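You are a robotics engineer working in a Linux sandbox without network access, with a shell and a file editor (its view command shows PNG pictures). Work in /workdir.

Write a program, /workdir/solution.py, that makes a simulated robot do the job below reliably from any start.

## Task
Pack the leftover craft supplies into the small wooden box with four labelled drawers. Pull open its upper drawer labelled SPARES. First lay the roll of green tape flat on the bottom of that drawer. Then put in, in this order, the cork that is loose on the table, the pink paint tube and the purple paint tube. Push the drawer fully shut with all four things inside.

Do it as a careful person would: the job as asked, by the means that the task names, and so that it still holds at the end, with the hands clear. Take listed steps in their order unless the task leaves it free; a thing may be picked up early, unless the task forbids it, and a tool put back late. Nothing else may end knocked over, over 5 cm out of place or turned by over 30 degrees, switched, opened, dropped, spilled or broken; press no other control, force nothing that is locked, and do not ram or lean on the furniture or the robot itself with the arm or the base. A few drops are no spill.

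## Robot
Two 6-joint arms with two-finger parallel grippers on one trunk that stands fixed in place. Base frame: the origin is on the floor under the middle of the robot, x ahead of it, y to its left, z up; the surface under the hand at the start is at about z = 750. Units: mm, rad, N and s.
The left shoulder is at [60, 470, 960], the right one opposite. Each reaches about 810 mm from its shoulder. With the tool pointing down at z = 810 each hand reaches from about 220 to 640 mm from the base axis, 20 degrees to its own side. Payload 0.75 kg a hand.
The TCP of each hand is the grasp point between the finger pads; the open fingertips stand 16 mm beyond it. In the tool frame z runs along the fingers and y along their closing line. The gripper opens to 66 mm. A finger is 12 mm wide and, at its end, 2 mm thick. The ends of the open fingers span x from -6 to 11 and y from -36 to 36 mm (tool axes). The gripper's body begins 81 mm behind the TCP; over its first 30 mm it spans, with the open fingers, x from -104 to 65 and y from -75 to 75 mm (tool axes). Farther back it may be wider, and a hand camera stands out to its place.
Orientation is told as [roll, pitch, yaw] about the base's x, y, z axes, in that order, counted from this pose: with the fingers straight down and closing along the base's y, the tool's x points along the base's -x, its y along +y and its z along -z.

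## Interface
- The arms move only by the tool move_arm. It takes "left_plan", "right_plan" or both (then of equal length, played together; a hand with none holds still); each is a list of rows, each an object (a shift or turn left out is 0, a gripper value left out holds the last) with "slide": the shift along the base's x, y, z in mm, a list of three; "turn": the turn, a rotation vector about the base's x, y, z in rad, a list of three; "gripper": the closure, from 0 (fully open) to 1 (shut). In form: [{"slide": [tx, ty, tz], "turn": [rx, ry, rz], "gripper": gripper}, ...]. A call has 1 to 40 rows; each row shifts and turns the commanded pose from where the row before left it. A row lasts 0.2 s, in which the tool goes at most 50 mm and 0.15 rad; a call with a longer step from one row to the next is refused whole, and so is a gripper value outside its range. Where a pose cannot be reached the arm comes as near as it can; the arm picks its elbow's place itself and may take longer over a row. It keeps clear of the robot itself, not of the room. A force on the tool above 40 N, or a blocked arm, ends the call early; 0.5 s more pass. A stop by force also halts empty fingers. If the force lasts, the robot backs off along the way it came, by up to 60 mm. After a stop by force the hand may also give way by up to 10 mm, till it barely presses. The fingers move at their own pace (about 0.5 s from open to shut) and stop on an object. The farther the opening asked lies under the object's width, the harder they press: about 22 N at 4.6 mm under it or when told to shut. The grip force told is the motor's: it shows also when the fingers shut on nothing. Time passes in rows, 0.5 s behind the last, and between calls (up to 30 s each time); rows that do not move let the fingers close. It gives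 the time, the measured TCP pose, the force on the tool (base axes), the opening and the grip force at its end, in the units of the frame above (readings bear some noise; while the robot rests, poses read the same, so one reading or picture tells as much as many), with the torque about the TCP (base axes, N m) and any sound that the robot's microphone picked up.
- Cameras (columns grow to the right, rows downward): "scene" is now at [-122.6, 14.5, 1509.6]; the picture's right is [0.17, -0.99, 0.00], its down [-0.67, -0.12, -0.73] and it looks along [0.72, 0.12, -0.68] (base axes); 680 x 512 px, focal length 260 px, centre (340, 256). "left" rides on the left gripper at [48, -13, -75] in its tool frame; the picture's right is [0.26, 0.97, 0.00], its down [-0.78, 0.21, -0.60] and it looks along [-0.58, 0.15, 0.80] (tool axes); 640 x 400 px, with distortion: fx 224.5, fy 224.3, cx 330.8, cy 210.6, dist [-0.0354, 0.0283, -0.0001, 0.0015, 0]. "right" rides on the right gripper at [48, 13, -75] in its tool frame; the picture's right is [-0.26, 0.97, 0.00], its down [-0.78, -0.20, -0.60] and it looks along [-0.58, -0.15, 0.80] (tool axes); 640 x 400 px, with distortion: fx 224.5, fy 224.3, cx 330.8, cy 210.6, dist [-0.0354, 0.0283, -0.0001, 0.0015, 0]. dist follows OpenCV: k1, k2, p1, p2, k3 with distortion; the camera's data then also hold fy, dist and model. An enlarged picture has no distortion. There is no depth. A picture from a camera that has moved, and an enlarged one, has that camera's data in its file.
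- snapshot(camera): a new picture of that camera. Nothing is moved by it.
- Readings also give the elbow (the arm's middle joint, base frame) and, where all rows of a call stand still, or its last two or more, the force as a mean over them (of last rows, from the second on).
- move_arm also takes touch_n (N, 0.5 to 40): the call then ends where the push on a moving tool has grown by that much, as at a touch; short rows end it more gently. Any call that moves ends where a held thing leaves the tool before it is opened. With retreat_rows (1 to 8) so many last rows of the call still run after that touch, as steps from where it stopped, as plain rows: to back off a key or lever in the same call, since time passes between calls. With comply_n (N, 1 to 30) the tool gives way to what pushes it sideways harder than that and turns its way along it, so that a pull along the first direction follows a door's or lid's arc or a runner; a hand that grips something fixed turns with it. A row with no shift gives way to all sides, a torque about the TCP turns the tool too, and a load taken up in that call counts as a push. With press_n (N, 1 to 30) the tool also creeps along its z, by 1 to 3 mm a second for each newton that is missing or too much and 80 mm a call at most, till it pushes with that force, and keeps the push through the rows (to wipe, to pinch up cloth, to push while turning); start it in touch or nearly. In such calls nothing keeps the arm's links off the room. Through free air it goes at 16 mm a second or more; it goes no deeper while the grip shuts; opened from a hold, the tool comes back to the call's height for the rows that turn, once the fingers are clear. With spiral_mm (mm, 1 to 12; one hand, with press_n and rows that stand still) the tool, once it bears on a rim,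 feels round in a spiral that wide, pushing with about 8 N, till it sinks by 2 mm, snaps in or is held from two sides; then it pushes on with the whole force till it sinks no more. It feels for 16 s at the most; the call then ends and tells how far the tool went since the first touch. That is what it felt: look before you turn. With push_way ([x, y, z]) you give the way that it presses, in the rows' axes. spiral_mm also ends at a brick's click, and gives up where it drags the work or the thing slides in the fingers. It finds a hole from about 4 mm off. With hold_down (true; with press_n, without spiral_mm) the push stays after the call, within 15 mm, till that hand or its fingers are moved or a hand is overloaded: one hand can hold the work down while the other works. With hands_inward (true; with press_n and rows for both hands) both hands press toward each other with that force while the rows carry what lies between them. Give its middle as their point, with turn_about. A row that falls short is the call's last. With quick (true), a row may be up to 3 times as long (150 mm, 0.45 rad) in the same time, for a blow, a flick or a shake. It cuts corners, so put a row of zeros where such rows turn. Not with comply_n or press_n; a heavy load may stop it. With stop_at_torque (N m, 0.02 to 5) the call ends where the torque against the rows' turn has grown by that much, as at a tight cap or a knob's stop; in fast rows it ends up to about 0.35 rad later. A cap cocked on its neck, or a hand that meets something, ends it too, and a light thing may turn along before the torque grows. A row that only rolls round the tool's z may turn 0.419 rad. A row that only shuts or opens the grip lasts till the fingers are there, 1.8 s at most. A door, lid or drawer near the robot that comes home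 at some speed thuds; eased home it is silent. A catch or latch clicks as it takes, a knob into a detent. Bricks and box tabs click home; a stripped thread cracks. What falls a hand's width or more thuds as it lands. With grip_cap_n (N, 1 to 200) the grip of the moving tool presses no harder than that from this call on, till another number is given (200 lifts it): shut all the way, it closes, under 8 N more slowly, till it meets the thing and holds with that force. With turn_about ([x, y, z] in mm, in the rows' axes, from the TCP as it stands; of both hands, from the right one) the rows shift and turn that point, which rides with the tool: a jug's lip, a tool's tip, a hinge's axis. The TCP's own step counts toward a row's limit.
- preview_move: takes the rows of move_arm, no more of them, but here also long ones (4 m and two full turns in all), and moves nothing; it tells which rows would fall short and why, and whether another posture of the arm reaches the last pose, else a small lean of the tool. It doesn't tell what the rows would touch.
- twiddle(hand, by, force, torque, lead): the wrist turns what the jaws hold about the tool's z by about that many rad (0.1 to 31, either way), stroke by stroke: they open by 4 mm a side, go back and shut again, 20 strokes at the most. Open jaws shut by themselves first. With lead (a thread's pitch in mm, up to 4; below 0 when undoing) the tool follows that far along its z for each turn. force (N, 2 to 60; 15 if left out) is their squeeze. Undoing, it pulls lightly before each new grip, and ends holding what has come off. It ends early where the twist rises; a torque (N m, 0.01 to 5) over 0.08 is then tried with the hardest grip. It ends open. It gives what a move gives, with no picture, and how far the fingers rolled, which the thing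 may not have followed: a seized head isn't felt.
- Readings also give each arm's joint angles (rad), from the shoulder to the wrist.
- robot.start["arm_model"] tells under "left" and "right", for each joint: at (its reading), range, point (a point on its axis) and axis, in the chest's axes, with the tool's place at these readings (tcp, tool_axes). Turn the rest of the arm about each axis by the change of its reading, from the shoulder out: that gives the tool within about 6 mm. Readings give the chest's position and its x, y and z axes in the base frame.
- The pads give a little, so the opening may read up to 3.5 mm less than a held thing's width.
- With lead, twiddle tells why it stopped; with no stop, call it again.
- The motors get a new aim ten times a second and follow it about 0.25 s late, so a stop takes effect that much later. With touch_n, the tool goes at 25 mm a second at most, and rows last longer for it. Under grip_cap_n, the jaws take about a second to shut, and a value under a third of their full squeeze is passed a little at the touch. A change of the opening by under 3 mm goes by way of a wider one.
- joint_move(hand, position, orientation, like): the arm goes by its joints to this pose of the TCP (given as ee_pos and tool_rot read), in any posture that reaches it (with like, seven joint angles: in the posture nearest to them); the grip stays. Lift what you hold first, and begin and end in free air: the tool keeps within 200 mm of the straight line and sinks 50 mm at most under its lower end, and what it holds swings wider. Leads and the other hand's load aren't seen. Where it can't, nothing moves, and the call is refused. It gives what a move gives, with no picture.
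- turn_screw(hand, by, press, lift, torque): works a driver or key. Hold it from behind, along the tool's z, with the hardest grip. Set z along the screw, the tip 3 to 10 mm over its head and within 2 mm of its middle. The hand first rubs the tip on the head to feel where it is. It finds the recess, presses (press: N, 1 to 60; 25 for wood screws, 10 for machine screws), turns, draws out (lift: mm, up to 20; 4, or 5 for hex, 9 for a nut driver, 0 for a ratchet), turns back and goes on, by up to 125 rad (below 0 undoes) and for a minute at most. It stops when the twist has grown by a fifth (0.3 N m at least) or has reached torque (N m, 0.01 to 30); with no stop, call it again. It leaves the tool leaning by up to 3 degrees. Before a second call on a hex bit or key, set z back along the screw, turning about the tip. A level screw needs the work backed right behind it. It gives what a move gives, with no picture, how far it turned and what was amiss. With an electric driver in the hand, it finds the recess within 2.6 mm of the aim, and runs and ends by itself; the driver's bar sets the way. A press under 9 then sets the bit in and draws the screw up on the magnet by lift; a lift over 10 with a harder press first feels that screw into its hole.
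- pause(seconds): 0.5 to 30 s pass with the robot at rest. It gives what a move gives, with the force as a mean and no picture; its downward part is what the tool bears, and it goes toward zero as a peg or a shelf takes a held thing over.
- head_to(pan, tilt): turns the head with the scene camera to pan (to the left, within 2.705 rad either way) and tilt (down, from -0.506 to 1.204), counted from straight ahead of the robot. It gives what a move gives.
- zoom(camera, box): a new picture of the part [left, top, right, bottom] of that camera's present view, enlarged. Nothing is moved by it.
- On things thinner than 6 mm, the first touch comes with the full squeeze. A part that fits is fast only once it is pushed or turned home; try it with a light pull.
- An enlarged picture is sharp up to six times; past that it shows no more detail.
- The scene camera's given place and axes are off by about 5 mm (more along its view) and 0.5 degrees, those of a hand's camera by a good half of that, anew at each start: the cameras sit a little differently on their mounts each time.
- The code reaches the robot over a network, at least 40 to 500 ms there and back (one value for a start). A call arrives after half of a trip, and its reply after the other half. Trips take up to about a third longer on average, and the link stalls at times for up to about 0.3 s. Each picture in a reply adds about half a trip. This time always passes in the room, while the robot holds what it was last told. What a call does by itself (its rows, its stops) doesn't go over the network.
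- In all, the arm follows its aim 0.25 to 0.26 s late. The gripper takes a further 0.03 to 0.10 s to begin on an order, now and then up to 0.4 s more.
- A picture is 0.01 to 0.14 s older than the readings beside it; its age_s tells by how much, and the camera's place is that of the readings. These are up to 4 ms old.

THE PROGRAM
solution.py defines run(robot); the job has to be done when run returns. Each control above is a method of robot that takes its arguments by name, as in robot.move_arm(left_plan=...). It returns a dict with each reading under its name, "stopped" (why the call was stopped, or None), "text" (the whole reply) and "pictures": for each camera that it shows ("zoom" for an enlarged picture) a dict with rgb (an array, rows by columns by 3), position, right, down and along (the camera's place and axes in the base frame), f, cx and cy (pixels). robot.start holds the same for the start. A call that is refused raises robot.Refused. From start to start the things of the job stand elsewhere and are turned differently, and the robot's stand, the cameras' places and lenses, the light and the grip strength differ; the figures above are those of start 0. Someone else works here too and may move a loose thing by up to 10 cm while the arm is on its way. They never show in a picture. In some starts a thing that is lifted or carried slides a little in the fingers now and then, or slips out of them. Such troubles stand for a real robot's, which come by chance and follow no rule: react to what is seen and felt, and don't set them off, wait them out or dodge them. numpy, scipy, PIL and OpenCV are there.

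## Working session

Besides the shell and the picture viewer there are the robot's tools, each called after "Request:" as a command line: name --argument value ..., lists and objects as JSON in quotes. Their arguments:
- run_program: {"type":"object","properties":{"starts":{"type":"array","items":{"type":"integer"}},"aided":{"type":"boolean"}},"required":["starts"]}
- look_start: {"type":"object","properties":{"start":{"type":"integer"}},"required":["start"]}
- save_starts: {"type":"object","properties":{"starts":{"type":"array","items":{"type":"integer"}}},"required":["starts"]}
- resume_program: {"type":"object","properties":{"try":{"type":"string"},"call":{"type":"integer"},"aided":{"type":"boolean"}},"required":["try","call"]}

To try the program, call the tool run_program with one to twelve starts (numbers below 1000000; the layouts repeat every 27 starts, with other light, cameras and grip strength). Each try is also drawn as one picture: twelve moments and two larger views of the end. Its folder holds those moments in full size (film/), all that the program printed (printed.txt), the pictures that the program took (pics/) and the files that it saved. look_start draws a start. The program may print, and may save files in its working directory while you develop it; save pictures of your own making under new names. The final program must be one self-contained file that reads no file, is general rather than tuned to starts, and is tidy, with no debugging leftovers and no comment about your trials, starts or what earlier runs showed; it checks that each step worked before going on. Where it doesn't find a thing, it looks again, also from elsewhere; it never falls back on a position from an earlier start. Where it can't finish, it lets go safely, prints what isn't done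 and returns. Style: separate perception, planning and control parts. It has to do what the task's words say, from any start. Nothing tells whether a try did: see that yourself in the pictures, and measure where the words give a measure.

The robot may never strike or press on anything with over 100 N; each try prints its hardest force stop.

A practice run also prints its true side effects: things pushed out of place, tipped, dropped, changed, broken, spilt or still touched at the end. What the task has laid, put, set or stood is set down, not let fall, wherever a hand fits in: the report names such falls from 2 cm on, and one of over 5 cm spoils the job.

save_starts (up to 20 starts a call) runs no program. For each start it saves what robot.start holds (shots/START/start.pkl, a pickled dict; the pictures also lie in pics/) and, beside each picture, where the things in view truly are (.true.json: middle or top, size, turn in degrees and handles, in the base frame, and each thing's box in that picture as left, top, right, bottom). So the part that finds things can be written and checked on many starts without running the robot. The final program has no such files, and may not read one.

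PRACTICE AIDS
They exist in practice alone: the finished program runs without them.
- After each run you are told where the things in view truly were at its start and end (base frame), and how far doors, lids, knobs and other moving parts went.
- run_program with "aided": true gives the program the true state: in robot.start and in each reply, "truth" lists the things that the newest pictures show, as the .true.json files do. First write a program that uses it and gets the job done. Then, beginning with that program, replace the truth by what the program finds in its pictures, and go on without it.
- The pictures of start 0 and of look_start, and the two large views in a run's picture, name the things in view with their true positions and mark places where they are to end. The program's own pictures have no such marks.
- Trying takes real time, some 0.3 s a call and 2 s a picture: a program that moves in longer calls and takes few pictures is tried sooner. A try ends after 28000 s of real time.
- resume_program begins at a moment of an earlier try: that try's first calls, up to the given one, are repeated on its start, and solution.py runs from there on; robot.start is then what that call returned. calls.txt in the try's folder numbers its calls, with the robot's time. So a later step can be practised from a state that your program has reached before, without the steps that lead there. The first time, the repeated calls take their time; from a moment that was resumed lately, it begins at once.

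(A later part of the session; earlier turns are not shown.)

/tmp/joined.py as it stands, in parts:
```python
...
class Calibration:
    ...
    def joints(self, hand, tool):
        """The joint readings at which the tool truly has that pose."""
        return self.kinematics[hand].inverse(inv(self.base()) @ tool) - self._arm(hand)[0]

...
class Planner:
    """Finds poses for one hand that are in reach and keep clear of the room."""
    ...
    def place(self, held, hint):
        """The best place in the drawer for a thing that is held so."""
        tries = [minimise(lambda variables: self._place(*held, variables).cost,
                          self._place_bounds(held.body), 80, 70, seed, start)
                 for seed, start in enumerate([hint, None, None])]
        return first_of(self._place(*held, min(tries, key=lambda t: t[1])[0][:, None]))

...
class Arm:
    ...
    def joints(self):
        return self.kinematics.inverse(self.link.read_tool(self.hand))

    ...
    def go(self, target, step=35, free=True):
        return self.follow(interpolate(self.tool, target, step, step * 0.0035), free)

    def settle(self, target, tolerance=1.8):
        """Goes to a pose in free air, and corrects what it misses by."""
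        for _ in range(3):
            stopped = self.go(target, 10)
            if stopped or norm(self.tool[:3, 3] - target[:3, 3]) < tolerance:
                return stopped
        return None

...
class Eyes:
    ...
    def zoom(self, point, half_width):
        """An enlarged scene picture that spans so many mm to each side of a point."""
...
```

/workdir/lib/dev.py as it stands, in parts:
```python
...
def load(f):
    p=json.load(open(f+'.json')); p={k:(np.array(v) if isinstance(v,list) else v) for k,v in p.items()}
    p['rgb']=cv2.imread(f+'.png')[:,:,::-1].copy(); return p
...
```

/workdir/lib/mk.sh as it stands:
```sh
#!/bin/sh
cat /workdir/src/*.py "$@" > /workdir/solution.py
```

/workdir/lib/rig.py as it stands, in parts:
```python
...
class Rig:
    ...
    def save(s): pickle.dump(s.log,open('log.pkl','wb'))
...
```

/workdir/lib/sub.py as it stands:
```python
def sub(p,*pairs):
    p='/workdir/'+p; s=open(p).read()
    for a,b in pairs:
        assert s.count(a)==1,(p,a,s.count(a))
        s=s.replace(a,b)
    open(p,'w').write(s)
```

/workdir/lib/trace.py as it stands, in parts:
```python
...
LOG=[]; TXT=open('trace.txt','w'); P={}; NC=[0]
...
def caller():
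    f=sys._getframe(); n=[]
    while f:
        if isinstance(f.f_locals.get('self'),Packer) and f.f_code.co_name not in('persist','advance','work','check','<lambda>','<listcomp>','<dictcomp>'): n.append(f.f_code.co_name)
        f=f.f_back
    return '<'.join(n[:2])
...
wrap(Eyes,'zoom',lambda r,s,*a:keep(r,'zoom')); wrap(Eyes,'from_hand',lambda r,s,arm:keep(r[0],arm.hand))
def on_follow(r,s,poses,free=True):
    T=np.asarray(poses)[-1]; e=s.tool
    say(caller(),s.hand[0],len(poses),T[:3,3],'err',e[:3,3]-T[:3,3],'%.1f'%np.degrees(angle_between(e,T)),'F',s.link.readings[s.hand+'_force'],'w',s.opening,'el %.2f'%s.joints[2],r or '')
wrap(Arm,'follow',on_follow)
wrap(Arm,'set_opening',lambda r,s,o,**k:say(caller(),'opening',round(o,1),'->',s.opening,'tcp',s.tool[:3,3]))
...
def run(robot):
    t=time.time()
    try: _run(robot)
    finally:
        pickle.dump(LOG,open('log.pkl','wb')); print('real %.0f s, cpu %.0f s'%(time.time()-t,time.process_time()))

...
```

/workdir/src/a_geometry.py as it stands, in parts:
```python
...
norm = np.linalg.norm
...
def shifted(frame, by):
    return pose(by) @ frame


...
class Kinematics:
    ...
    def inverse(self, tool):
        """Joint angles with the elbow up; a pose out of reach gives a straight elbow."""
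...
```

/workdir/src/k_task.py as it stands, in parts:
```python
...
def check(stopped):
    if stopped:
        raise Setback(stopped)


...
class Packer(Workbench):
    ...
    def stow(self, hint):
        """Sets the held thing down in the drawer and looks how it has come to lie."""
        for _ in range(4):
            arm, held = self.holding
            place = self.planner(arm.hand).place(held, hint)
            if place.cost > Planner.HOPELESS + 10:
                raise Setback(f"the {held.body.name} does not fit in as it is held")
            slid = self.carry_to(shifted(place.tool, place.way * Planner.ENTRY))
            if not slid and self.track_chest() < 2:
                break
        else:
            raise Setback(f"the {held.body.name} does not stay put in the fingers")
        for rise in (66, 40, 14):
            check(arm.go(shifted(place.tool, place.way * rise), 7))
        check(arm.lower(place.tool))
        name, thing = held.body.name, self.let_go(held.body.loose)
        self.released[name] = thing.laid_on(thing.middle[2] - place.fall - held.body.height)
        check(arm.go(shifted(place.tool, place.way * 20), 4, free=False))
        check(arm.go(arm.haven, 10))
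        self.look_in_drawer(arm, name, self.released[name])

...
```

View /workdir/view/a.png

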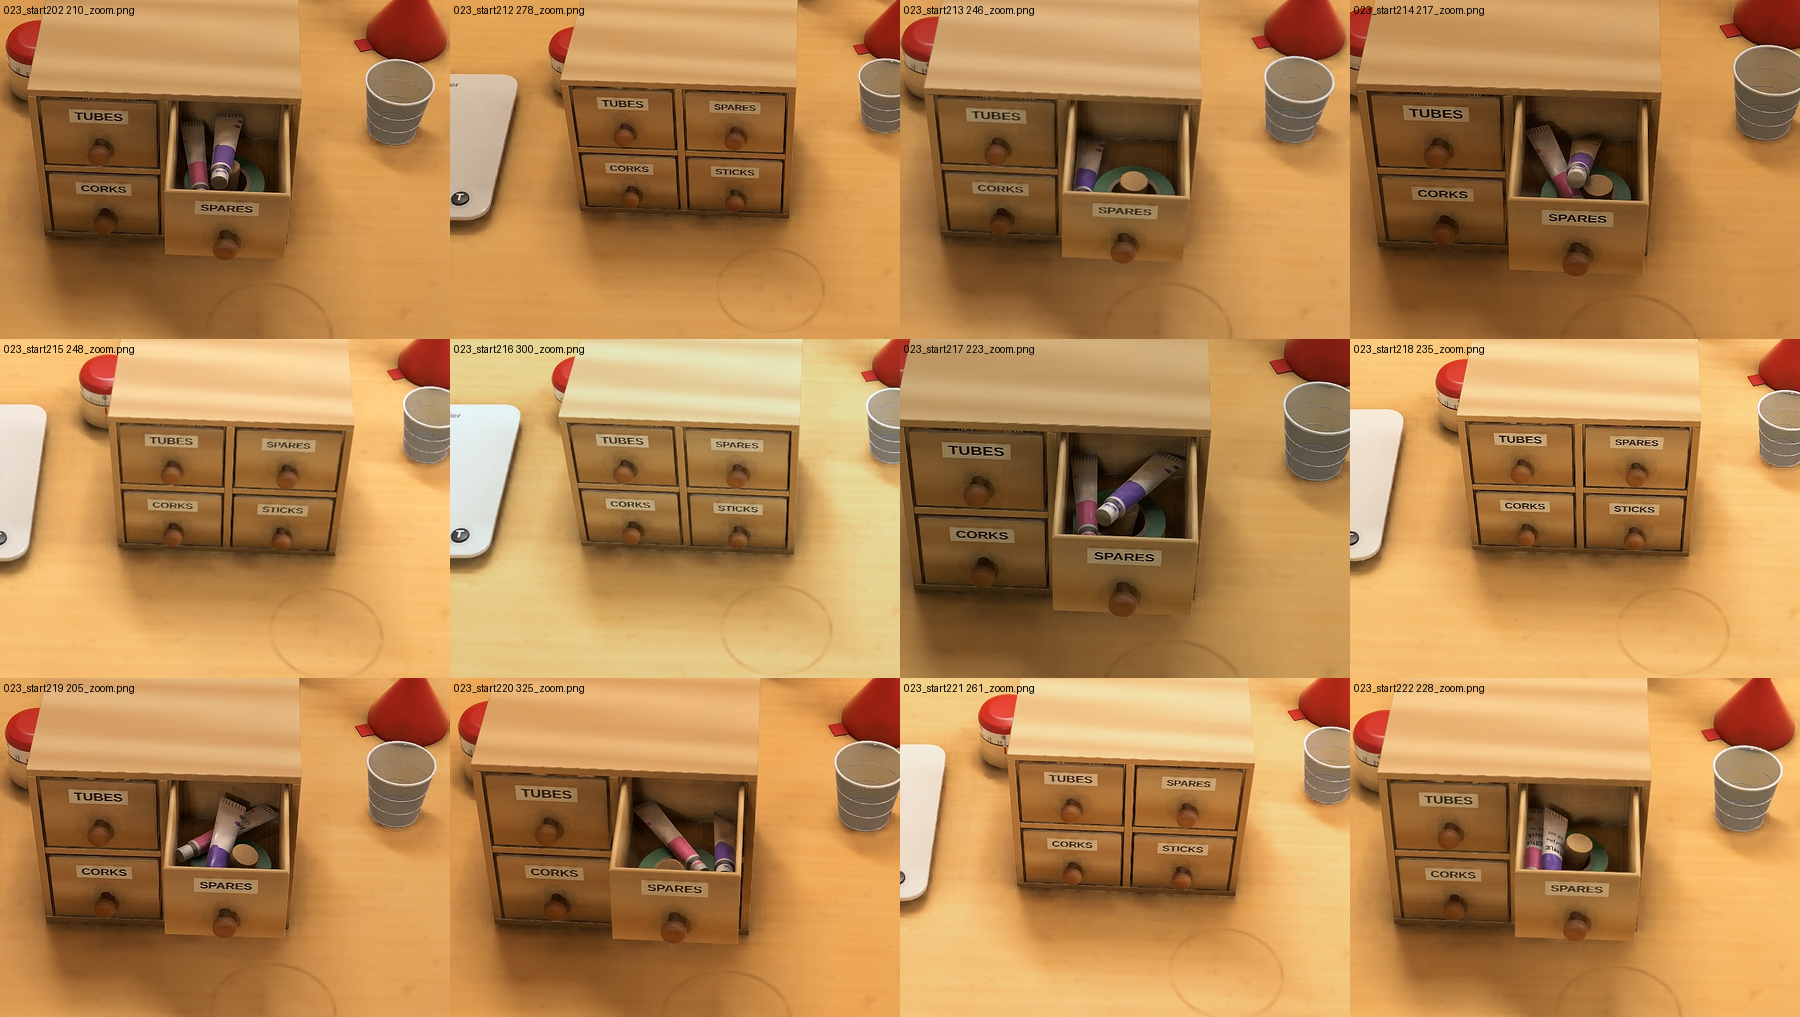

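```bash
cd /workdir; cat lib/show.py | head -50; python3 - <<'EOF'
import pickle
for s in (213,212,216):
    L=pickle.load(open(f'runs/023_start{s}/log.pkl','rb'))
    print(s,[(l['n'],l['cam'][0]) for l in L if 'look_in_drawer' in l['tag']])
EOF
```

```text
exec(open('/workdir/lib/dev.py').read())
# usage: show.py run:call[,call...] ... ; crops around the fitted thing or the drawer
ims=[]
for a in sys.argv[1:]:
    d,ns=a.split(':'); L=pickle.load(open(f'/workdir/runs/{d}/log.pkl','rb'))
    for n in ns.split(','):
        for e in L:
            if e['n']!=int(n): continue
            v=view_of(e); ths=[]; P=Drawer(*e['drawer']).mouth.mean(axis=0)-Z*30
            for f in e['fits']:
                if f[1] is None: continue
                t=thing_of(f[1])
                if 'in_hand' in e['tag']: t=t.moved(v.frame@inv(f[4]))
                ths.append(t); P=t.middle
            ims.append(label(crop(v,ths,P,80,320),f"{d[-3:]} {n} {e['tag'][:14]} "+' '.join('%.2f'%f[2] for f in e['fits'] if f[2])))
wr('/workdir/view/show.png',tile(ims,4))
213 [(79, 'l'), (81, 'z'), (112, 'l'), (114, 'z'), (144, 'r'), (146, 'z'), (153, 'l'), (155, 'z'), (177, 'l'), (179, 'z'), (210, 'r'), (212, 'z')]
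212 [(78, 'l'), (80, 'z'), (108, 'l'), (110, 'z'), (163, 'l'), (165, 'z'), (217, 'l'), (219, 'z')]
216 [(79, 'l'), (81, 'z'), (119, 'l'), (121, 'z'), (177, 'l'), (179, 'z'), (232, 'l'), (234, 'z')]
```

```bash
cd /workdir; python3 lib/show.py 023_start213:144,146,162,177,179,210,212 023_start212:217,219 023_start216:232,234 023_start220:269
```

```text
(no output)
```

View /workdir/view/show.png

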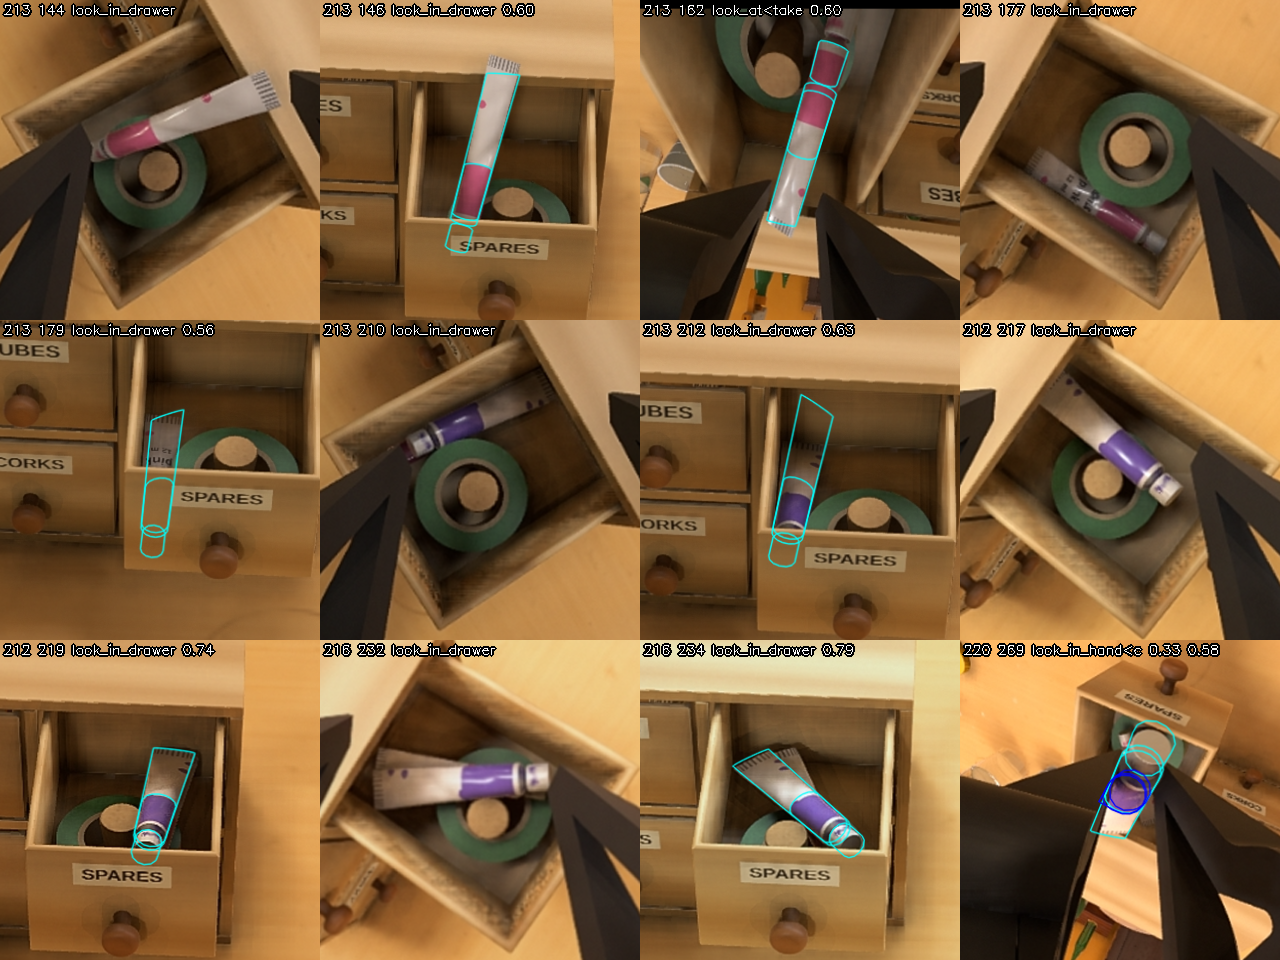

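```bash
cd /workdir; cat > solution.py <<'EOF'
def run(robot):
    print({k: robot.start[k] for k in ("right_ee_pos", "right_tool_rot", "right_force", "right_gripper_width")})
    robot.snapshot(camera="right")
    robot.zoom(camera="scene", box=[270, 165, 384, 251])
    robot.snapshot(camera="left")
EOF
python3 -c "
import json
for n in ('195_zoom','194_right'): print(json.load(open('runs/022_start202/pics/'+n+'.json')))
print(json.load(open('runs/022_start202/pics/005_scene.json')))"
```

```text
{'position': [-124.0, 4.3, 1505.4], 'right': [0.0522, -0.9986, 0.0], 'down': [-0.7156, -0.0374, -0.6975], 'along': [0.6966, 0.0364, -0.7166], 'f': 1558.3, 'cx': 371.9, 'cy': 234.8, 'age_s': 0.12}
{'position': [447.1, -43.6, 1063.5], 'right': [-0.3031, -0.9372, -0.1727], 'down': [-0.9234, 0.2442, 0.2959], 'along': [-0.2352, 0.2492, -0.9395], 'f': 224.5, 'cx': 330.8, 'cy': 210.6, 'fy': 224.3, 'dist': [-0.0354, 0.0283, -0.0001, 0.0015, 0], 'model': 'radial', 'age_s': 0.132}
{'position': [-124.0, 4.3, 1505.4], 'right': [0.0522, -0.9986, 0.0], 'down': [-0.7156, -0.0374, -0.6975], 'along': [0.6966, 0.0364, -0.7166], 'f': 293.3, 'cx': 340.0, 'cy': 256.0, 'age_s': 0.127}
```

Request:
resume_program --try "022_start202" --call 167

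```text
start 202: the program ran to its end; ended at 294 s after 3 calls; force stops 0; side effects: tube purple is still touched; picture: runs/024_start202/film.png
truly, at the start (base frame, mm): spares drawer middle [594.0, -1.0, 867.0], slid to 0.0 (shut 0.0, open 95.0); insulating tape middle [275.0, 202.0, 759.0], turned -91.0 degrees; bottle cork middle [411.0, 269.0, 766.0], turned -74.0 degrees; pink paint tube middle [484.0, -149.0, 754.0], turned -90.0 degrees; purple paint tube middle [454.0, -240.0, 755.0], turned -90.0 degrees; pink paint tube cap middle [440.0, -149.0, 757.0], turned -90.0 degrees; purple paint tube cap middle [409.0, -240.0, 758.0], turned -90.0 degrees; tubes drawer middle [594.0, 101.0, 867.0], slid to 0.0 (shut 0.0, open 95.0); mini drawer chest middle [600.0, 50.0, 835.0], turned -90.0 degrees; kitchen scale tare button middle [522.0, 271.0, 769.0], slid to -0.0 (shut 0.0, open 2.0); corks drawer middle [594.0, 101.0, 785.0], slid to 0.0 (shut 0.0, open 95.0)
truly, at the end (base frame, mm): spares drawer middle [503.0, -2.0, 867.0], slid to 94.1 (shut 0.0, open 95.0); insulating tape middle [502.0, 3.0, 854.0], turned -156.0 degrees; pink paint tube middle [516.0, 24.0, 871.0], turned 109.0 degrees; purple paint tube middle [487.0, -10.0, 927.0], turned -98.0 degrees; purple paint tube cap middle [443.0, -7.0, 934.0], turned -98.0 degrees; tubes drawer middle [596.0, 101.0, 867.0], slid to 0.0 (shut 0.0, open 95.0); mini drawer chest middle [603.0, 50.0, 835.0], turned -89.0 degrees; sticks drawer middle [597.0, -1.0, 785.0], slid to 0.0 (shut 0.0, open 95.0); green paint tube middle [595.0, 121.0, 849.0], turned -89.0 degrees; corks drawer middle [596.0, 101.0, 785.0], slid to 0.0 (shut 0.0, open 95.0); kitchen scale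 tare button middle [522.0, 271.0, 769.0], slid to -0.0 (shut 0.0, open 2.0); dial middle [730.0, 185.0, 798.0], turned to 0.0 degrees (shut 0.0, open 355.0); rinsing glass middle [700.0, -245.0, 800.0], turned -90.0 degrees; yellow sand jar lid middle [545.0, -325.0, 755.0], turned -90.0 degrees; kitchen timer middle [730.0, 185.0, 767.0], turned -90.0 degrees; kitchen scale middle [605.0, 330.0, 759.0], turned -87.0 degrees
truly, parts that move: spares drawer slides from 0 (shut) to 95 (open) mm: 0 at the start, 0 to 94.1 on the way, 94.1 at the end; tubes drawer slides from 0 (shut) to 95 (open) mm: 0 at the start, 0 to 0 on the way, 0 at the end; kitchen scale tare button slides from 0 (shut) to 2 (open) mm: -0 at the start, -0 to -0 on the way, -0 at the end; corks drawer slides from 0 (shut) to 95 (open) mm: 0 at the start, 0 to 0 on the way, 0 at the end; sticks drawer slides from 0 (shut) to 95 (open) mm: 0 at the start, 0 to 0 on the way, 0 at the end; dial turns from 0 (shut) to 355 (open) degrees: 0 at the start, 0 to 0 on the way, 0 at the end
{'right_ee_pos': [448.2, -11.0, 940.2], 'right_tool_rot': [-0.12, 0.352, 3.058], 'right_force': [-17.7, -18.1, 0.0], 'right_gripper_width': 14.5}
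```

```bash
cd /workdir; ls runs/024_start202/pics; python3 -c "
from PIL import Image
import glob
fs=sorted(glob.glob('runs/024_start202/pics/*.png'))
fs=[f for f in fs if 'zoom' in f or 'right' in f][-2:]
W=Image.new('RGB',(1320,512))
x=0
for f in fs:
    i=Image.open(f).convert('RGB'); W.paste(i,(x,0)); x+=i.width
W.save('view/a.png')"
```

```text
199_right.json
199_right.png
200_zoom.json
200_zoom.png
201_left.json
201_left.png
```

View /workdir/view/a.png

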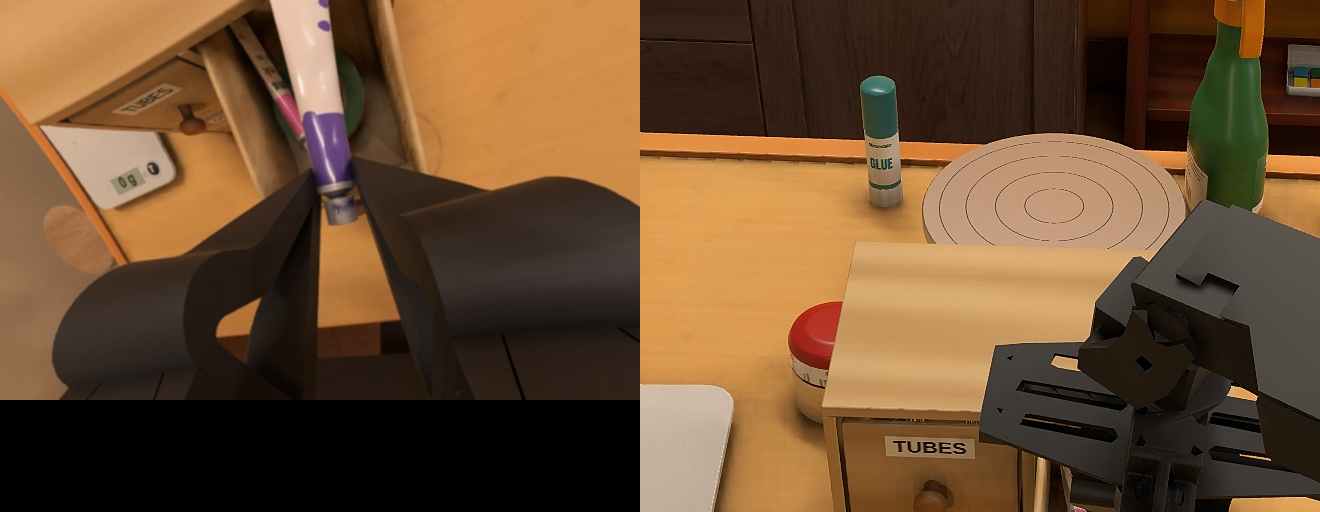

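```bash
cd /workdir; lib/mk.sh; python3 - <<'EOF'
import re,glob,numpy as np
np.set_printoptions(precision=1,suppress=True,linewidth=200)
num=lambda s:np.array([float(x) for x in re.findall(r'-?\d+\.?\d*',s)])
rows=[]
for f in sorted(glob.glob('runs/023_*/trace.txt')+glob.glob('runs/02[01]_*/trace.txt')):
    L=open(f).read().splitlines()
    for i,l in enumerate(L):
        if 'PLACE' in l and 'tube' in l:
            way=num(l.split('way')[1]); ypr=num(l.split('ypr')[1].split('way')[0])
            es=[];ang=[]
            for m in L[i+1:i+16]:
                if 'let_go' in m or 'PLACE' in m: break
                if (' stow<' in m or 'travel<carry' in m) and ' err ' in m:
                    es.append(num(m.split('err')[1].split(']')[0])); ang.append(float(m.split('err')[1].split(']')[1].split()[0])); hand=m.split()[2]
            if len(es)<5: continue
            n=np.array([1,0,-way[0]]); n/=np.linalg.norm(n)
            e=np.array([x@n for x in es[-5:] ]) if len(es)==5 else np.array([x@n for x in es[:5]])
            rows.append(e)
            if '023_' in f: print(f[14:17],hand,l.split()[2][:4],'way',way[:2],'pitch %4.0f'%ypr[1],'en',e,'ang',np.array(ang[:5]))
rows=np.array(rows); print(len(rows),rows.mean(0),rows.std(0),np.abs(rows).max(0))
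EOF
```

```text
202 r pink way [-0.6 -0.3] pitch   18 en [3.6 3.5 2.7 1.5 1.5] ang [2.8 1.9 1.4 0.6 0.6]
202 r purp way [-0.6 -0.1] pitch   15 en [3.  4.  1.  1.9 1.2] ang [4.1 3.  1.7 1.6 1.1]
212 l pink way [-0.6  0.4] pitch   16 en [ 0.3  0.  -0.  -0.1 -0.2] ang [0.8 0.1 0.2 0.2 0.2]
212 l purp way [-0.8  0.3] pitch   13 en [-0.6 -0.2 -0.5  0.6 -1.3] ang [0.4 0.1 0.2 0.2 0.2]
213 r pink way [-0.2 -0.3] pitch   25 en [6.  7.9 3.4 1.5 1.9] ang [3.4 2.9 1.8 1.3 0.8]
213 r purp way [-0.5 -0.2] pitch   19 en [3.4 4.  2.8 2.3 1. ] ang [4.2 3.2 2.2 1.2 0.7]
214 r pink way [-0.4 -0.1] pitch   16 en [2.3 2.8 1.4 1.3 4.6] ang [3.3 2.3 1.1 1.  1.1]
214 r purp way [-0.8 -0.2] pitch   14 en [5.3 4.7 2.3 2.1 2. ] ang [4.  2.9 2.4 1.4 0.8]
215 r pink way [-0.4 -0.2] pitch   20 en [ 0.8  1.8 -0.7 -0.4  0.7] ang [0.9 0.6 0.4 0.2 0.2]
215 r purp way [-0.6 -0.1] pitch   16 en [ 0.   1.2 -0.4 -0.1 -0.3] ang [0.5 0.5 0.6 0.6 0.3]
216 l pink way [-0.4  0. ] pitch   15 en [ 1.3  1.8 -0.4 -1.8  0.3] ang [0.6 0.6 0.5 0.6 0.2]
216 l purp way [-0.4 -0. ] pitch   13 en [ 1.2  0.9 -1.8  0.   1.1] ang [0.6 0.7 0.4 0.5 0.4]
217 r pink way [-0.6 -0.3] pitch   19 en [0.8 1.8 4.  1.3 2.3] ang [3.1 2.7 1.5 1.  0.7]
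217 r purp way [-0.8  0.1] pitch   11 en [-1.5  1.4  2.5 -1.1 -1.1] ang [1.6 1.3 1.1 0.6 0.2]
218 r pink way [-0.6 -0.4] pitch   19 en [-3.  -2.7 -0.5  0.3 -1.5] ang [1.  0.4 0.3 0.2 0.1]
218 r purp way [-0.8 -0.3] pitch   10 en [3.7 1.8 0.8 1.3 0.4] ang [4.1 2.7 1.6 1.1 0.6]
219 r pink way [-0.6  0. ] pitch   25 en [-0.3 -0.8 -1.7 -0.4  0. ] ang [0.6 0.4 0.3 0.2 0.2]
219 r purp way [-0.8 -0.3] pitch   11 en [-3.3 -2.9 -2.4  0.1 -2.6] ang [0.6 0.3 0.3 0.2 0.4]
220 l pink way [-0.5 -0. ] pitch   27 en [ 2.3  0.8  0.2 -0.1 -0.2] ang [0.6 0.5 0.2 0.3 0.2]
220 l purp way [-0.6  0.2] pitch   24 en [ 0.4 -1.   0.3  3.6 -0.7] ang [0.6 0.2 0.2 0.9 0.1]
221 r pink way [-0.4 -0.1] pitch   22 en [4.8 3.2 1.1 1.4 0.8] ang [2.9 2.1 1.2 0.5 0.5]
221 r purp way [-0.5 -0.1] pitch   17 en [5.6 5.9 2.5 0.4 1.5] ang [3.7 2.6 1.8 1.1 0.7]
222 r pink way [-0.8 -0.3] pitch    9 en [ 0.  -0.1  0.4  1.1  0.3] ang [2.3 1.3 0.5 0.3 0.4]
222 r purp way [-0.8 -0.3] pitch   11 en [-1.9 -1.  -0.6  1.5  0.1] ang [3.4 2.2 1.2 0.9 0.5]
24 [1.4 1.6 0.7 0.8 0.5] [2.6 2.5 1.7 1.2 1.4] [6.  7.9 4.  3.6 4.6]
```

```bash
cd /workdir; grep -n "class Kinematics" -A75 src/*.py | cut -d- -f3- | head -110; cat lib/sub.py
```

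```text
src/a_geometry.py:123:class Kinematics:
    """A six-joint arm: waist, shoulder, elbow, forearm roll, wrist pitch and tool roll."""

    ELBOW_OFFSET = np.arctan2(60, 300)

    def __init__(self, model, chest_position):
        points = np.array(model["point"])
        self.shoulder = points[1] + chest_position
        self.upper = norm(points[3] - points[1])
        self.fore = norm(points[5] - points[3])
        self.hand = norm(np.array(model["tcp"]) - points[5])
        self.limits = np.array(model["range"])[[0, 1, 3, 4, 5, 6]]

    @staticmethod
    def _about(axis, angle):
        return turn(np.asarray(angle)[..., None] * axis)

    def links(self, q):
        """Elbow and wrist positions and the tool pose."""
        waist = self._about(Z, q[..., 0])
        upper = waist @ self._about(Y, q[..., 1] + self.ELBOW_OFFSET)
        fore = waist @ self._about(Y, q[..., 1] + q[..., 2])
        elbow = self.shoulder + upper[..., 2] * self.upper
        wrist = elbow + fore[..., 2] * self.fore
        rot = (fore @ self._about(Z, q[..., 3]) @ self._about(Y, q[..., 4])
               @ self._about(Z, q[..., 5]))
        return elbow, wrist, pose(wrist + rot[..., 2] * self.hand, rot)

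    def forward(self, q):
        return self.links(q)[2]

    def inverse(self, tool):
        """Joint angles with the elbow up; a pose out of reach gives a straight elbow."""
        wrist = tool[..., :3, 3] - tool[..., :3, 2] * self.hand - self.shoulder
        span, a, b = norm(wrist, axis=-1), self.upper, self.fore
        waist = np.arctan2(wrist[..., 1], wrist[..., 0])
        slope = np.arctan2(np.hypot(wrist[..., 0], wrist[..., 1]), wrist[..., 2])
        rise = np.arccos(np.clip((a * a + span ** 2 - b * b) / (2 * a * span), -1, 1))
        bend = np.arccos(np.clip((span ** 2 - a * a - b * b) / (2 * a * b), -1, 1))
        fore = self._about(Z, waist) @ self._about(Y, slope - rise + bend)
        m = np.swapaxes(fore, -1, -2) @ tool[..., :3, :3]
        return np.stack([waist, slope - rise - self.ELBOW_OFFSET, bend + self.ELBOW_OFFSET,
                         np.arctan2(m[..., 1, 2], m[..., 0, 2]),
                         np.arccos(np.clip(m[..., 2, 2], -1, 1)),
                         np.arctan2(m[..., 2, 1], -m[..., 2, 0])], -1)

    def gravity_load(self, q):
        """Rough torques (N m) that the links' weight puts on the shoulder and the elbow."""
        elbow, wrist, tool = self.links(q)
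        outward = np.array([np.cos(q[0]), np.sin(q[0]), 0])
        forearm = 0.74 * 0.63 * (wrist - elbow) + 0.72 * (0.62 * wrist + 0.38 * tool[:3, 3] - elbow)
        upper = 1.98 * (elbow - self.shoulder)
        return 9.81e-3 * (upper + forearm) @ outward, 9.81e-3 * forearm @ outward

def sub(p,*pairs):
    p='/workdir/'+p; s=open(p).read()
    for a,b in pairs:
        assert s.count(a)==1,(p,a,s.count(a))
        s=s.replace(a,b)
    open(p,'w').write(s)
```

```bash
cd /workdir; cp -r src src_v1; python3 - <<'EOF'
exec(open('lib/sub.py').read())
sub('lib/trace.py',("def on_follow(r,s,poses,free=True):\n","JL=[]\ndef on_follow(r,s,poses,free=True):\n    JL.append(dict(n=NC[0],tag=caller(),hand=s.hand,target=s.calibration.joints(s.hand,np.asarray(poses))[-1],cmd=s.kinematics.inverse(s.commanded),got=s.joints,sense=s.sense.copy(),bias=s.bias.copy(),free=free,stopped=r,rows=len(poses),true=s.link.readings[s.hand+'_joint angles']))\n"),
("pickle.dump(LOG,open('log.pkl','wb'));","pickle.dump(LOG,open('log.pkl','wb')); pickle.dump(JL,open('joints.pkl','wb'));"))
sub('src/k_task.py',("""        for rise in (66, 40, 14):
            check(arm.go(""","""        check(arm.settle(shifted(place.tool, place.way * Planner.ENTRY)))
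        for rise in (66, 40, 14):
            check(arm.go("""))
EOF
lib/mk.sh lib/trace.py; python3 -c "import solution" ; rm -f trace.txt
```

```text
(no output)
```

Request:
run_program --starts '[213,217,221,218]'

```text
start 213: the program ran to its end; ended at 366 s after 213 calls; force stops 0; side effects: none; picture: runs/025_start213/film.png
truly, at the start (base frame, mm): spares drawer middle [594.0, -1.0, 867.0], slid to 0.0 (shut 0.0, open 95.0); insulating tape middle [359.0, 290.0, 759.0], turned 39.0 degrees; bottle cork middle [466.0, 138.0, 766.0], turned -8.0 degrees; pink paint tube middle [484.0, -149.0, 754.0], turned -90.0 degrees; purple paint tube middle [454.0, -240.0, 755.0], turned -90.0 degrees; pink paint tube cap middle [440.0, -149.0, 757.0], turned -90.0 degrees; purple paint tube cap middle [409.0, -240.0, 758.0], turned -90.0 degrees; tubes drawer middle [594.0, 101.0, 867.0], slid to 0.0 (shut 0.0, open 95.0); mini drawer chest middle [600.0, 50.0, 835.0], turned -90.0 degrees; kitchen scale tare button middle [522.0, 271.0, 769.0], slid to -0.0 (shut 0.0, open 2.0); corks drawer middle [594.0, 101.0, 785.0], slid to 0.0 (shut 0.0, open 95.0)
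truly, at the end (base frame, mm): spares drawer middle [595.0, -1.0, 867.0], slid to -0.0 (shut 0.0, open 95.0); insulating tape middle [583.0, -4.0, 854.0], turned 57.0 degrees; bottle cork middle [585.0, -9.0, 862.0], turned -32.0 degrees; pink paint tube middle [598.0, 19.0, 867.0], turned -76.0 degrees; yellow sand jar lid middle [545.0, -325.0, 755.0], turned -90.0 degrees
truly, parts that move: spares drawer slides from 0 (shut) to 95 (open) mm: 0 at the start, 0 to 93.6 on the way, -0 at the end; tubes drawer slides from 0 (shut) to 95 (open) mm: 0 at the start, 0 to 0 on the way, 0 at the end; kitchen scale tare button slides from 0 (shut) to 2 (open) mm: -0 at the start, -0 to -0 on the way, -0 at the end; corks drawer slides from 0 (shut) to 95 (open) mm: 0 at the start, 0 to 0 on the way, 0 at the end; sticks drawer slides from 0 (shut) to 95 (open) mm: 0 at the start, 0 to 0 on the way, 0 at the end; dial turns from 0 (shut) to 355 (open) degrees: 0 at the start, 0 to 0 on the way, 0 at the end
Done: all four things are in the drawer, and it is shut.
real 603 s, cpu 52 s

start 217: the program ran to its end; ended at 357 s after 210 calls; force stops 0; side effects: none; picture: runs/025_start217/film.png
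truly, at the start (base frame, mm): spares drawer middle [594.0, -1.0, 867.0], slid to 0.0 (shut 0.0, open 95.0); insulating tape middle [370.0, 315.0, 759.0], turned 125.0 degrees; bottle cork middle [429.0, 239.0, 766.0], turned -152.0 degrees; pink paint tube middle [484.0, -149.0, 754.0], turned -90.0 degrees; purple paint tube middle [453.0, -240.0, 755.0], turned -90.0 degrees; pink paint tube cap middle [440.0, -149.0, 757.0], turned -90.0 degrees; purple paint tube cap middle [409.0, -240.0, 758.0], turned -90.0 degrees; tubes drawer middle [594.0, 101.0, 867.0], slid to 0.0 (shut 0.0, open 95.0); mini drawer chest middle [600.0, 50.0, 835.0], turned -90.0 degrees; kitchen scale tare button middle [522.0, 270.0, 769.0], slid to -0.0 (shut 0.0, open 2.0); corks drawer middle [594.0, 101.0, 785.0], slid to 0.0 (shut 0.0, open 95.0)
truly, at the end (base frame, mm): spares drawer middle [594.0, 0.0, 867.0], slid to -0.0 (shut 0.0, open 95.0); insulating tape middle [573.0, -6.0, 854.0], turned -55.0 degrees; bottle cork middle [577.0, -10.0, 860.0], turned 179.0 degrees; pink paint tube middle [589.0, 17.0, 867.0], turned -76.0 degrees; purple paint tube middle [614.0, -8.0, 865.0], turned -122.0 degrees; yellow sand jar lid middle [545.0, -325.0, 755.0], turned -90.0 degrees
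truly, parts that move: spares drawer slides from 0 (shut) to 95 (open) mm: 0 at the start, 0 to 92.9 on the way, -0 at the end; tubes drawer slides from 0 (shut) to 95 (open) mm: 0 at the start, 0 to 0.2 on the way, 0.2 at the end; kitchen scale tare button slides from 0 (shut) to 2 (open) mm: -0 at the start, -0 to -0 on the way, -0 at the end; corks drawer slides from 0 (shut) to 95 (open) mm: 0 at the start, 0 to 0 on the way, 0 at the end; sticks drawer slides from 0 (shut) to 95 (open) mm: 0 at the start, 0 to 0 on the way, 0 at the end; dial turns from 0 (shut) to 355 (open) degrees: 0 at the start, 0 to 0 on the way, 0 at the end
Done: all four things are in the drawer, and it is shut.
real 596 s, cpu 50 s

start 221: the program ran to its end; ended at 464 s after 244 calls; force stops 0; side effects: none; picture: runs/025_start221/film.png
truly, at the start (base frame, mm): spares drawer middle [594.0, -51.0, 867.0], slid to 0.0 (shut 0.0, open 95.0); insulating tape middle [379.0, 108.0, 759.0], turned -3.0 degrees; bottle cork middle [438.0, 162.0, 766.0], turned 61.0 degrees; pink paint tube middle [484.0, -199.0, 754.0], turned -90.0 degrees; purple paint tube middle [454.0, -290.0, 755.0], turned -90.0 degrees; purple paint tube cap middle [409.0, -290.0, 758.0], turned -90.0 degrees; pink paint tube cap middle [440.0, -199.0, 757.0], turned -90.0 degrees; tubes drawer middle [594.0, 51.0, 867.0], slid to 0.0 (shut 0.0, open 95.0); yellow sand jar lid middle [545.0, -375.0, 755.0], turned -90.0 degrees; mini drawer chest middle [600.0, 0.0, 835.0], turned -90.0 degrees; kitchen scale tare button middle [522.0, 221.0, 769.0], slid to -0.0 (shut 0.0, open 2.0); sticks drawer middle [594.0, -51.0, 785.0], slid to 0.0 (shut 0.0, open 95.0); corks drawer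 middle [594.0, 51.0, 785.0], slid to 0.0 (shut 0.0, open 95.0)
truly, at the end (base frame, mm): spares drawer middle [595.0, -49.0, 867.0], slid to 0.0 (shut 0.0, open 95.0); insulating tape middle [573.0, -43.0, 854.0], turned 29.0 degrees; bottle cork middle [569.0, -43.0, 861.0], turned -161.0 degrees; pink paint tube middle [615.0, -47.0, 866.0], turned -92.0 degrees; purple paint tube middle [609.0, -81.0, 850.0], turned -88.0 degrees; yellow sand jar lid middle [545.0, -375.0, 755.0], turned -90.0 degrees; yellow sand jar middle [625.0, -435.0, 789.0], turned -98.0 degrees
truly, parts that move: spares drawer slides from 0 (shut) to 95 (open) mm: 0 at the start, 0 to 93.8 on the way, 0 at the end; tubes drawer slides from 0 (shut) to 95 (open) mm: 0 at the start, 0 to 0 on the way, 0 at the end; kitchen scale tare button slides from 0 (shut) to 2 (open) mm: -0 at the start, -0 to -0 on the way, -0 at the end; sticks drawer slides from 0 (shut) to 95 (open) mm: 0 at the start, 0 to 0.1 on the way, 0.1 at the end; corks drawer slides from 0 (shut) to 95 (open) mm: 0 at the start, 0 to 0 on the way, 0 at the end; dial turns from 0 (shut) to 355 (open) degrees: 0 at the start, 0 to 0 on the way, 0 at the end; banding wheel plate turns from 0 (shut) to 360 (open) degrees: -0 at the start, -0 to -0 on the way, -0 at the end
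Looking again: the cork is no longer where it was
Done: all four things are in the drawer, and it is shut.
real 768 s, cpu 99 s

start 218: the program ran to its end; ended at 520 s after 241 calls; force stops 0; side effects: none; picture: runs/025_start218/film.png
truly, at the start (base frame, mm): spares drawer middle [644.0, -1.0, 867.0], slid to 0.0 (shut 0.0, open 95.0); insulating tape middle [417.0, 363.0, 759.0], turned 22.0 degrees; bottle cork middle [496.0, 244.0, 766.0], turned -123.0 degrees; pink paint tube middle [534.0, -149.0, 754.0], turned -90.0 degrees; purple paint tube middle [504.0, -240.0, 755.0], turned -90.0 degrees; pink paint tube cap middle [490.0, -149.0, 757.0], turned -90.0 degrees; purple paint tube cap middle [459.0, -240.0, 758.0], turned -90.0 degrees; tubes drawer middle [644.0, 101.0, 867.0], slid to 0.0 (shut 0.0, open 95.0)
truly, at the end (base frame, mm): spares drawer middle [632.0, -8.0, 867.0], slid to -0.0 (shut 0.0, open 95.0); insulating tape middle [625.0, -14.0, 854.0], turned 13.0 degrees; bottle cork middle [630.0, -20.0, 861.0], turned -53.0 degrees; pink paint tube middle [628.0, 8.0, 867.0], turned -66.0 degrees
truly, parts that move: spares drawer slides from 0 (shut) to 95 (open) mm: 0 at the start, 0 to 95 on the way, -0 at the end; tubes drawer slides from 0 (shut) to 95 (open) mm: 0 at the start, 0 to 0.2 on the way, 0 at the end; kitchen scale tare button slides from 0 (shut) to 2 (open) mm: -0 at the start, -0 to -0 on the way, -0 at the end; small-tools drawer slides from 0 (shut) to 320 (open) mm: 0 at the start, 0 to 0 on the way, 0 at the end; corks drawer slides from 0 (shut) to 95 (open) mm: 0 at the start, 0 to 0.3 on the way, 0.3 at the end; sticks drawer slides from 0 (shut) to 95 (open) mm: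 0 at the start, 0 to 1.1 on the way, 1.1 at the end; dial turns from 0 (shut) to 355 (open) degrees: 0 at the start, 0 to 0 on the way, 0 at the end; banding wheel plate turns from 0 (shut) to 360 (open) degrees: -0 at the start, -0 to -0 on the way, -0 at the end
Looking again: the chest is no longer where it was
Looking again: the chest is no longer where it was
Done: all four things are in the drawer, and it is shut.
real 850 s, cpu 66 s
```

```bash
cd /workdir; grep -E "chest moved|RETREAT|PLAN|PLACE|INDRAWER|drawer out|STICKS|SLID" runs/025_start218/trace.txt | grep -vE "moved \[ ?-?0\.[0-9]* +-?0\.[0-9]* " | cut -c1-150; python3 - <<'EOF'
import pickle,numpy as np
np.set_printoptions(precision=0,suppress=True,linewidth=220)
J=pickle.load(open('runs/025_start213/joints.pkl','rb'))
for e in J:
    if e['hand']=='right' and e['n']>110 and e['n']<150: print(e['n'],e['tag'][:14].ljust(14),e['rows'],np.round(np.degrees(e['target'])),'err',np.round((e['got']-e['target'])*1000),'lag',np.round((e['cmd']-e['got'])*1000),'sense',np.round(e['sense']))
EOF
```

```text
36 drawer out -0.2
50 drawer out 93.8
52 PLAN tape ('left', '12.3', '', 'lean 21', 'steep 0.66')
63 PLACE tape cost 10.3 fall 14.9 at [-36.2 -55.2 118.4] ypr [-80.1  -2.9  28. ] way [-0.3  0.   1. ]
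82 INDRAWER tape ('0.64 0.72', array([-32.4, -58.5, 106.5]), 'top 118', 'tilt 4')
84 drawer out 94.0
86 PLAN cork ('left', '12.8', '', 'lean 24', 'steep 0.61')
98 PLACE cork cost 11.1 fall 17.9 at [-30.7 -60.4 127.9] ypr [-80.1 -13.    7.3] way [-0.2  0.2  1. ]
114 INDRAWER cork ('0.72 0.84', array([-29.2, -65.2, 111.7]), 'top 128', 'tilt 2')
116 drawer out 94.0
118 PLAN pink tube ('right', '19.6', '', 'lean 42', 'steep 0.97')
130 PLACE pink tube cost 14.0 fall 14.0 at [-26.6 -34.4 132. ] ypr [11.7 19.6 23.5] way [-0.5 -0.4  1. ]
149 INDRAWER pink tube ('0.75 0.87', array([-25.4, -35.6, 123.9]), 'top 135', 'tilt 3')
151 drawer out 47.4
165 chest moved [-1.3  1.2 -0.  -0.   0.  -0.5] total [-1.4  1.  -0.  -0.   0.  -0.5]
166 drawer out 48.4
169 RETREAT the chest is no longer where it was
171 chest moved [-2.9 -0.3 -0.  -0.   0.  -1. ] total [-4.4  0.8 -0.  -0.   0.  -1.5]
172 drawer out 49.2
178 RETREAT the chest is no longer where it was
180 chest moved [-10.5 -12.5   0.    0.    0.    5.1] total [-15.2 -11.4  -0.   -0.    0.    3.6]
181 drawer out 94.8
183 PLAN purple tube ('right', '14.8', '', 'lean 41', 'steep 0.97')
196 PLACE purple tube cost 11.7 fall 14.4 at [-23.1 -48.6 133.2] ypr [ 1.  11.9  6.7] way [-0.8 -0.1  1. ]
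215 INDRAWER purple tube ('0.59 0.85', array([-18. , -43.1, 135.8]), 'top 144', 'tilt 133')
217 drawer out 94.4
241 drawer out 0.0
122 travel<take    16 [ 57.  30. 112. -75.  36. -62.] err [  6. -11. -13.  55.   8. -55.] lag [  0.  23.   4. -63. -21.  63.] sense [ 1.  1.  1. -1. -1.  1.]
126 take<pack      3 [ 55.  34. 109. -77.  34. -61.] err [  3.  -5.  -0.  29.  -3. -29.] lag [ -4.  21. -17. -49. -13.  50.] sense [-1.  1. -1. -1. -1.  1.]
127 take<pack      1 [ 55.  34. 109. -77.  34. -61.] err [  0.  -3.  -4.  30.  -4. -31.] lag [ -2.  21. -12. -61.  -8.  63.] sense [-1.  1. -1. -1. -1.  1.]
128 take<pack      1 [ 55.  34. 109. -77.  34. -61.] err [ 1. -0. -5.  4. -4. -7.] lag [ -3.  19.  -3. -48.  -5.  51.] sense [-1.  1.  0. -1.  0.  1.]
130 take<pack      3 [ 54.  37. 107. -79.  33. -60.] err [ 1. -1.  1.  3. -2. -7.] lag [ -3.  20. -16. -48. -12.  54.] sense [-1.  1. -1. -1. -1.  1.]
131 take<pack      4 [ 53.  39. 105. -80.  33. -60.] err [ 4. -3.  1. 11.  3. -6.] lag [ -7.  22. -17. -58. -16.  55.] sense [-1.  1. -1. -1. -1.  1.]
134 take<pack      4 [ 54.  34. 108. -75.  34. -64.] err [-1.  0. -5.  2. -2.  0.] lag [  3. -23.   3. -45.  -3.  45.] sense [ 1. -1.  1.  1.  1. -1.]
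135 travel<carry_t 20 [  52.   38.   50.   -6.   72. -133.] err [  2.  19. -23. -45.  31.  41.] lag [ -4.  -5.  12.   3. -36.   5.] sense [-1.  1. -1.  1.  1. -1.]
138 stow<pack      2 [  52.   38.   50.   -6.   72. -133.] err [ -0.  21. -31. -36.  34.  34.] lag [ -3. -61.  42.   5. -58.  -0.] sense [-1. -1.  1.  1. -1. -1.]
139 stow<pack      2 [  52.   38.   50.   -6.   72. -133.] err [ -0.   7. -15. -25.  14.  24.] lag [ -2. -55.  38.   7. -50.  -2.] sense [-1. -1.  1.  1. -1. -1.]
140 stow<pack      1 [  52.   38.   50.   -6.   72. -133.] err [-1.  4. -9. -6.  9.  8.] lag [ -1. -55.  38.  -2. -51.   4.] sense [-1. -1.  1.  1. -1. -1.]
141 stow<pack      3 [  52.   40.   50.   -6.   70. -133.] err [  3.   1.  -2. -11.   6.   8.] lag [ -5.  -8.  35.   5. -52.   1.] sense [-1.  1.  1.  1. -1. -1.]
142 stow<pack      4 [  52.   43.   50.   -6.   67. -133.] err [ 0. -2.  7. -8.  1.  9.] lag [ -4.  -5.  22.   7. -50.  -3.] sense [-1.  1.  0.  1. -1. -1.]
143 stow<pack      4 [  52.   46.   49.   -6.   65. -133.] err [ 0. -4. 10. -4.  2.  6.] lag [ -4.  -3.  10.   5. -51.  -4.] sense [-1.  1. -1.  1. -1. -1.]
144 stow<pack      4 [  51.   48.   48.   -6.   64. -133.] err [-2. -5.  4.  4. -6. -5.] lag [ -2.  -1.  12.  -0. -44.   5.] sense [-1.  1. -1.  1. -1. -1.]
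146 stow<pack      5 [  52.   45.   49.   -6.   66. -133.] err [-1. -1. -1.  2. -4. -3.] lag [  1. -52.  30.   0. -38.   5.] sense [ 1. -1.  1.  0.  1.  0.]
147 stow<pack      7 [  52.   38.   50.   -6.   72. -133.] err [ -2.   5. -13.   1.   6.  -3.] lag [  3. -56.  34.  -0. -48.   7.] sense [ 1. -1. -0.  0.  1.  1.]
```

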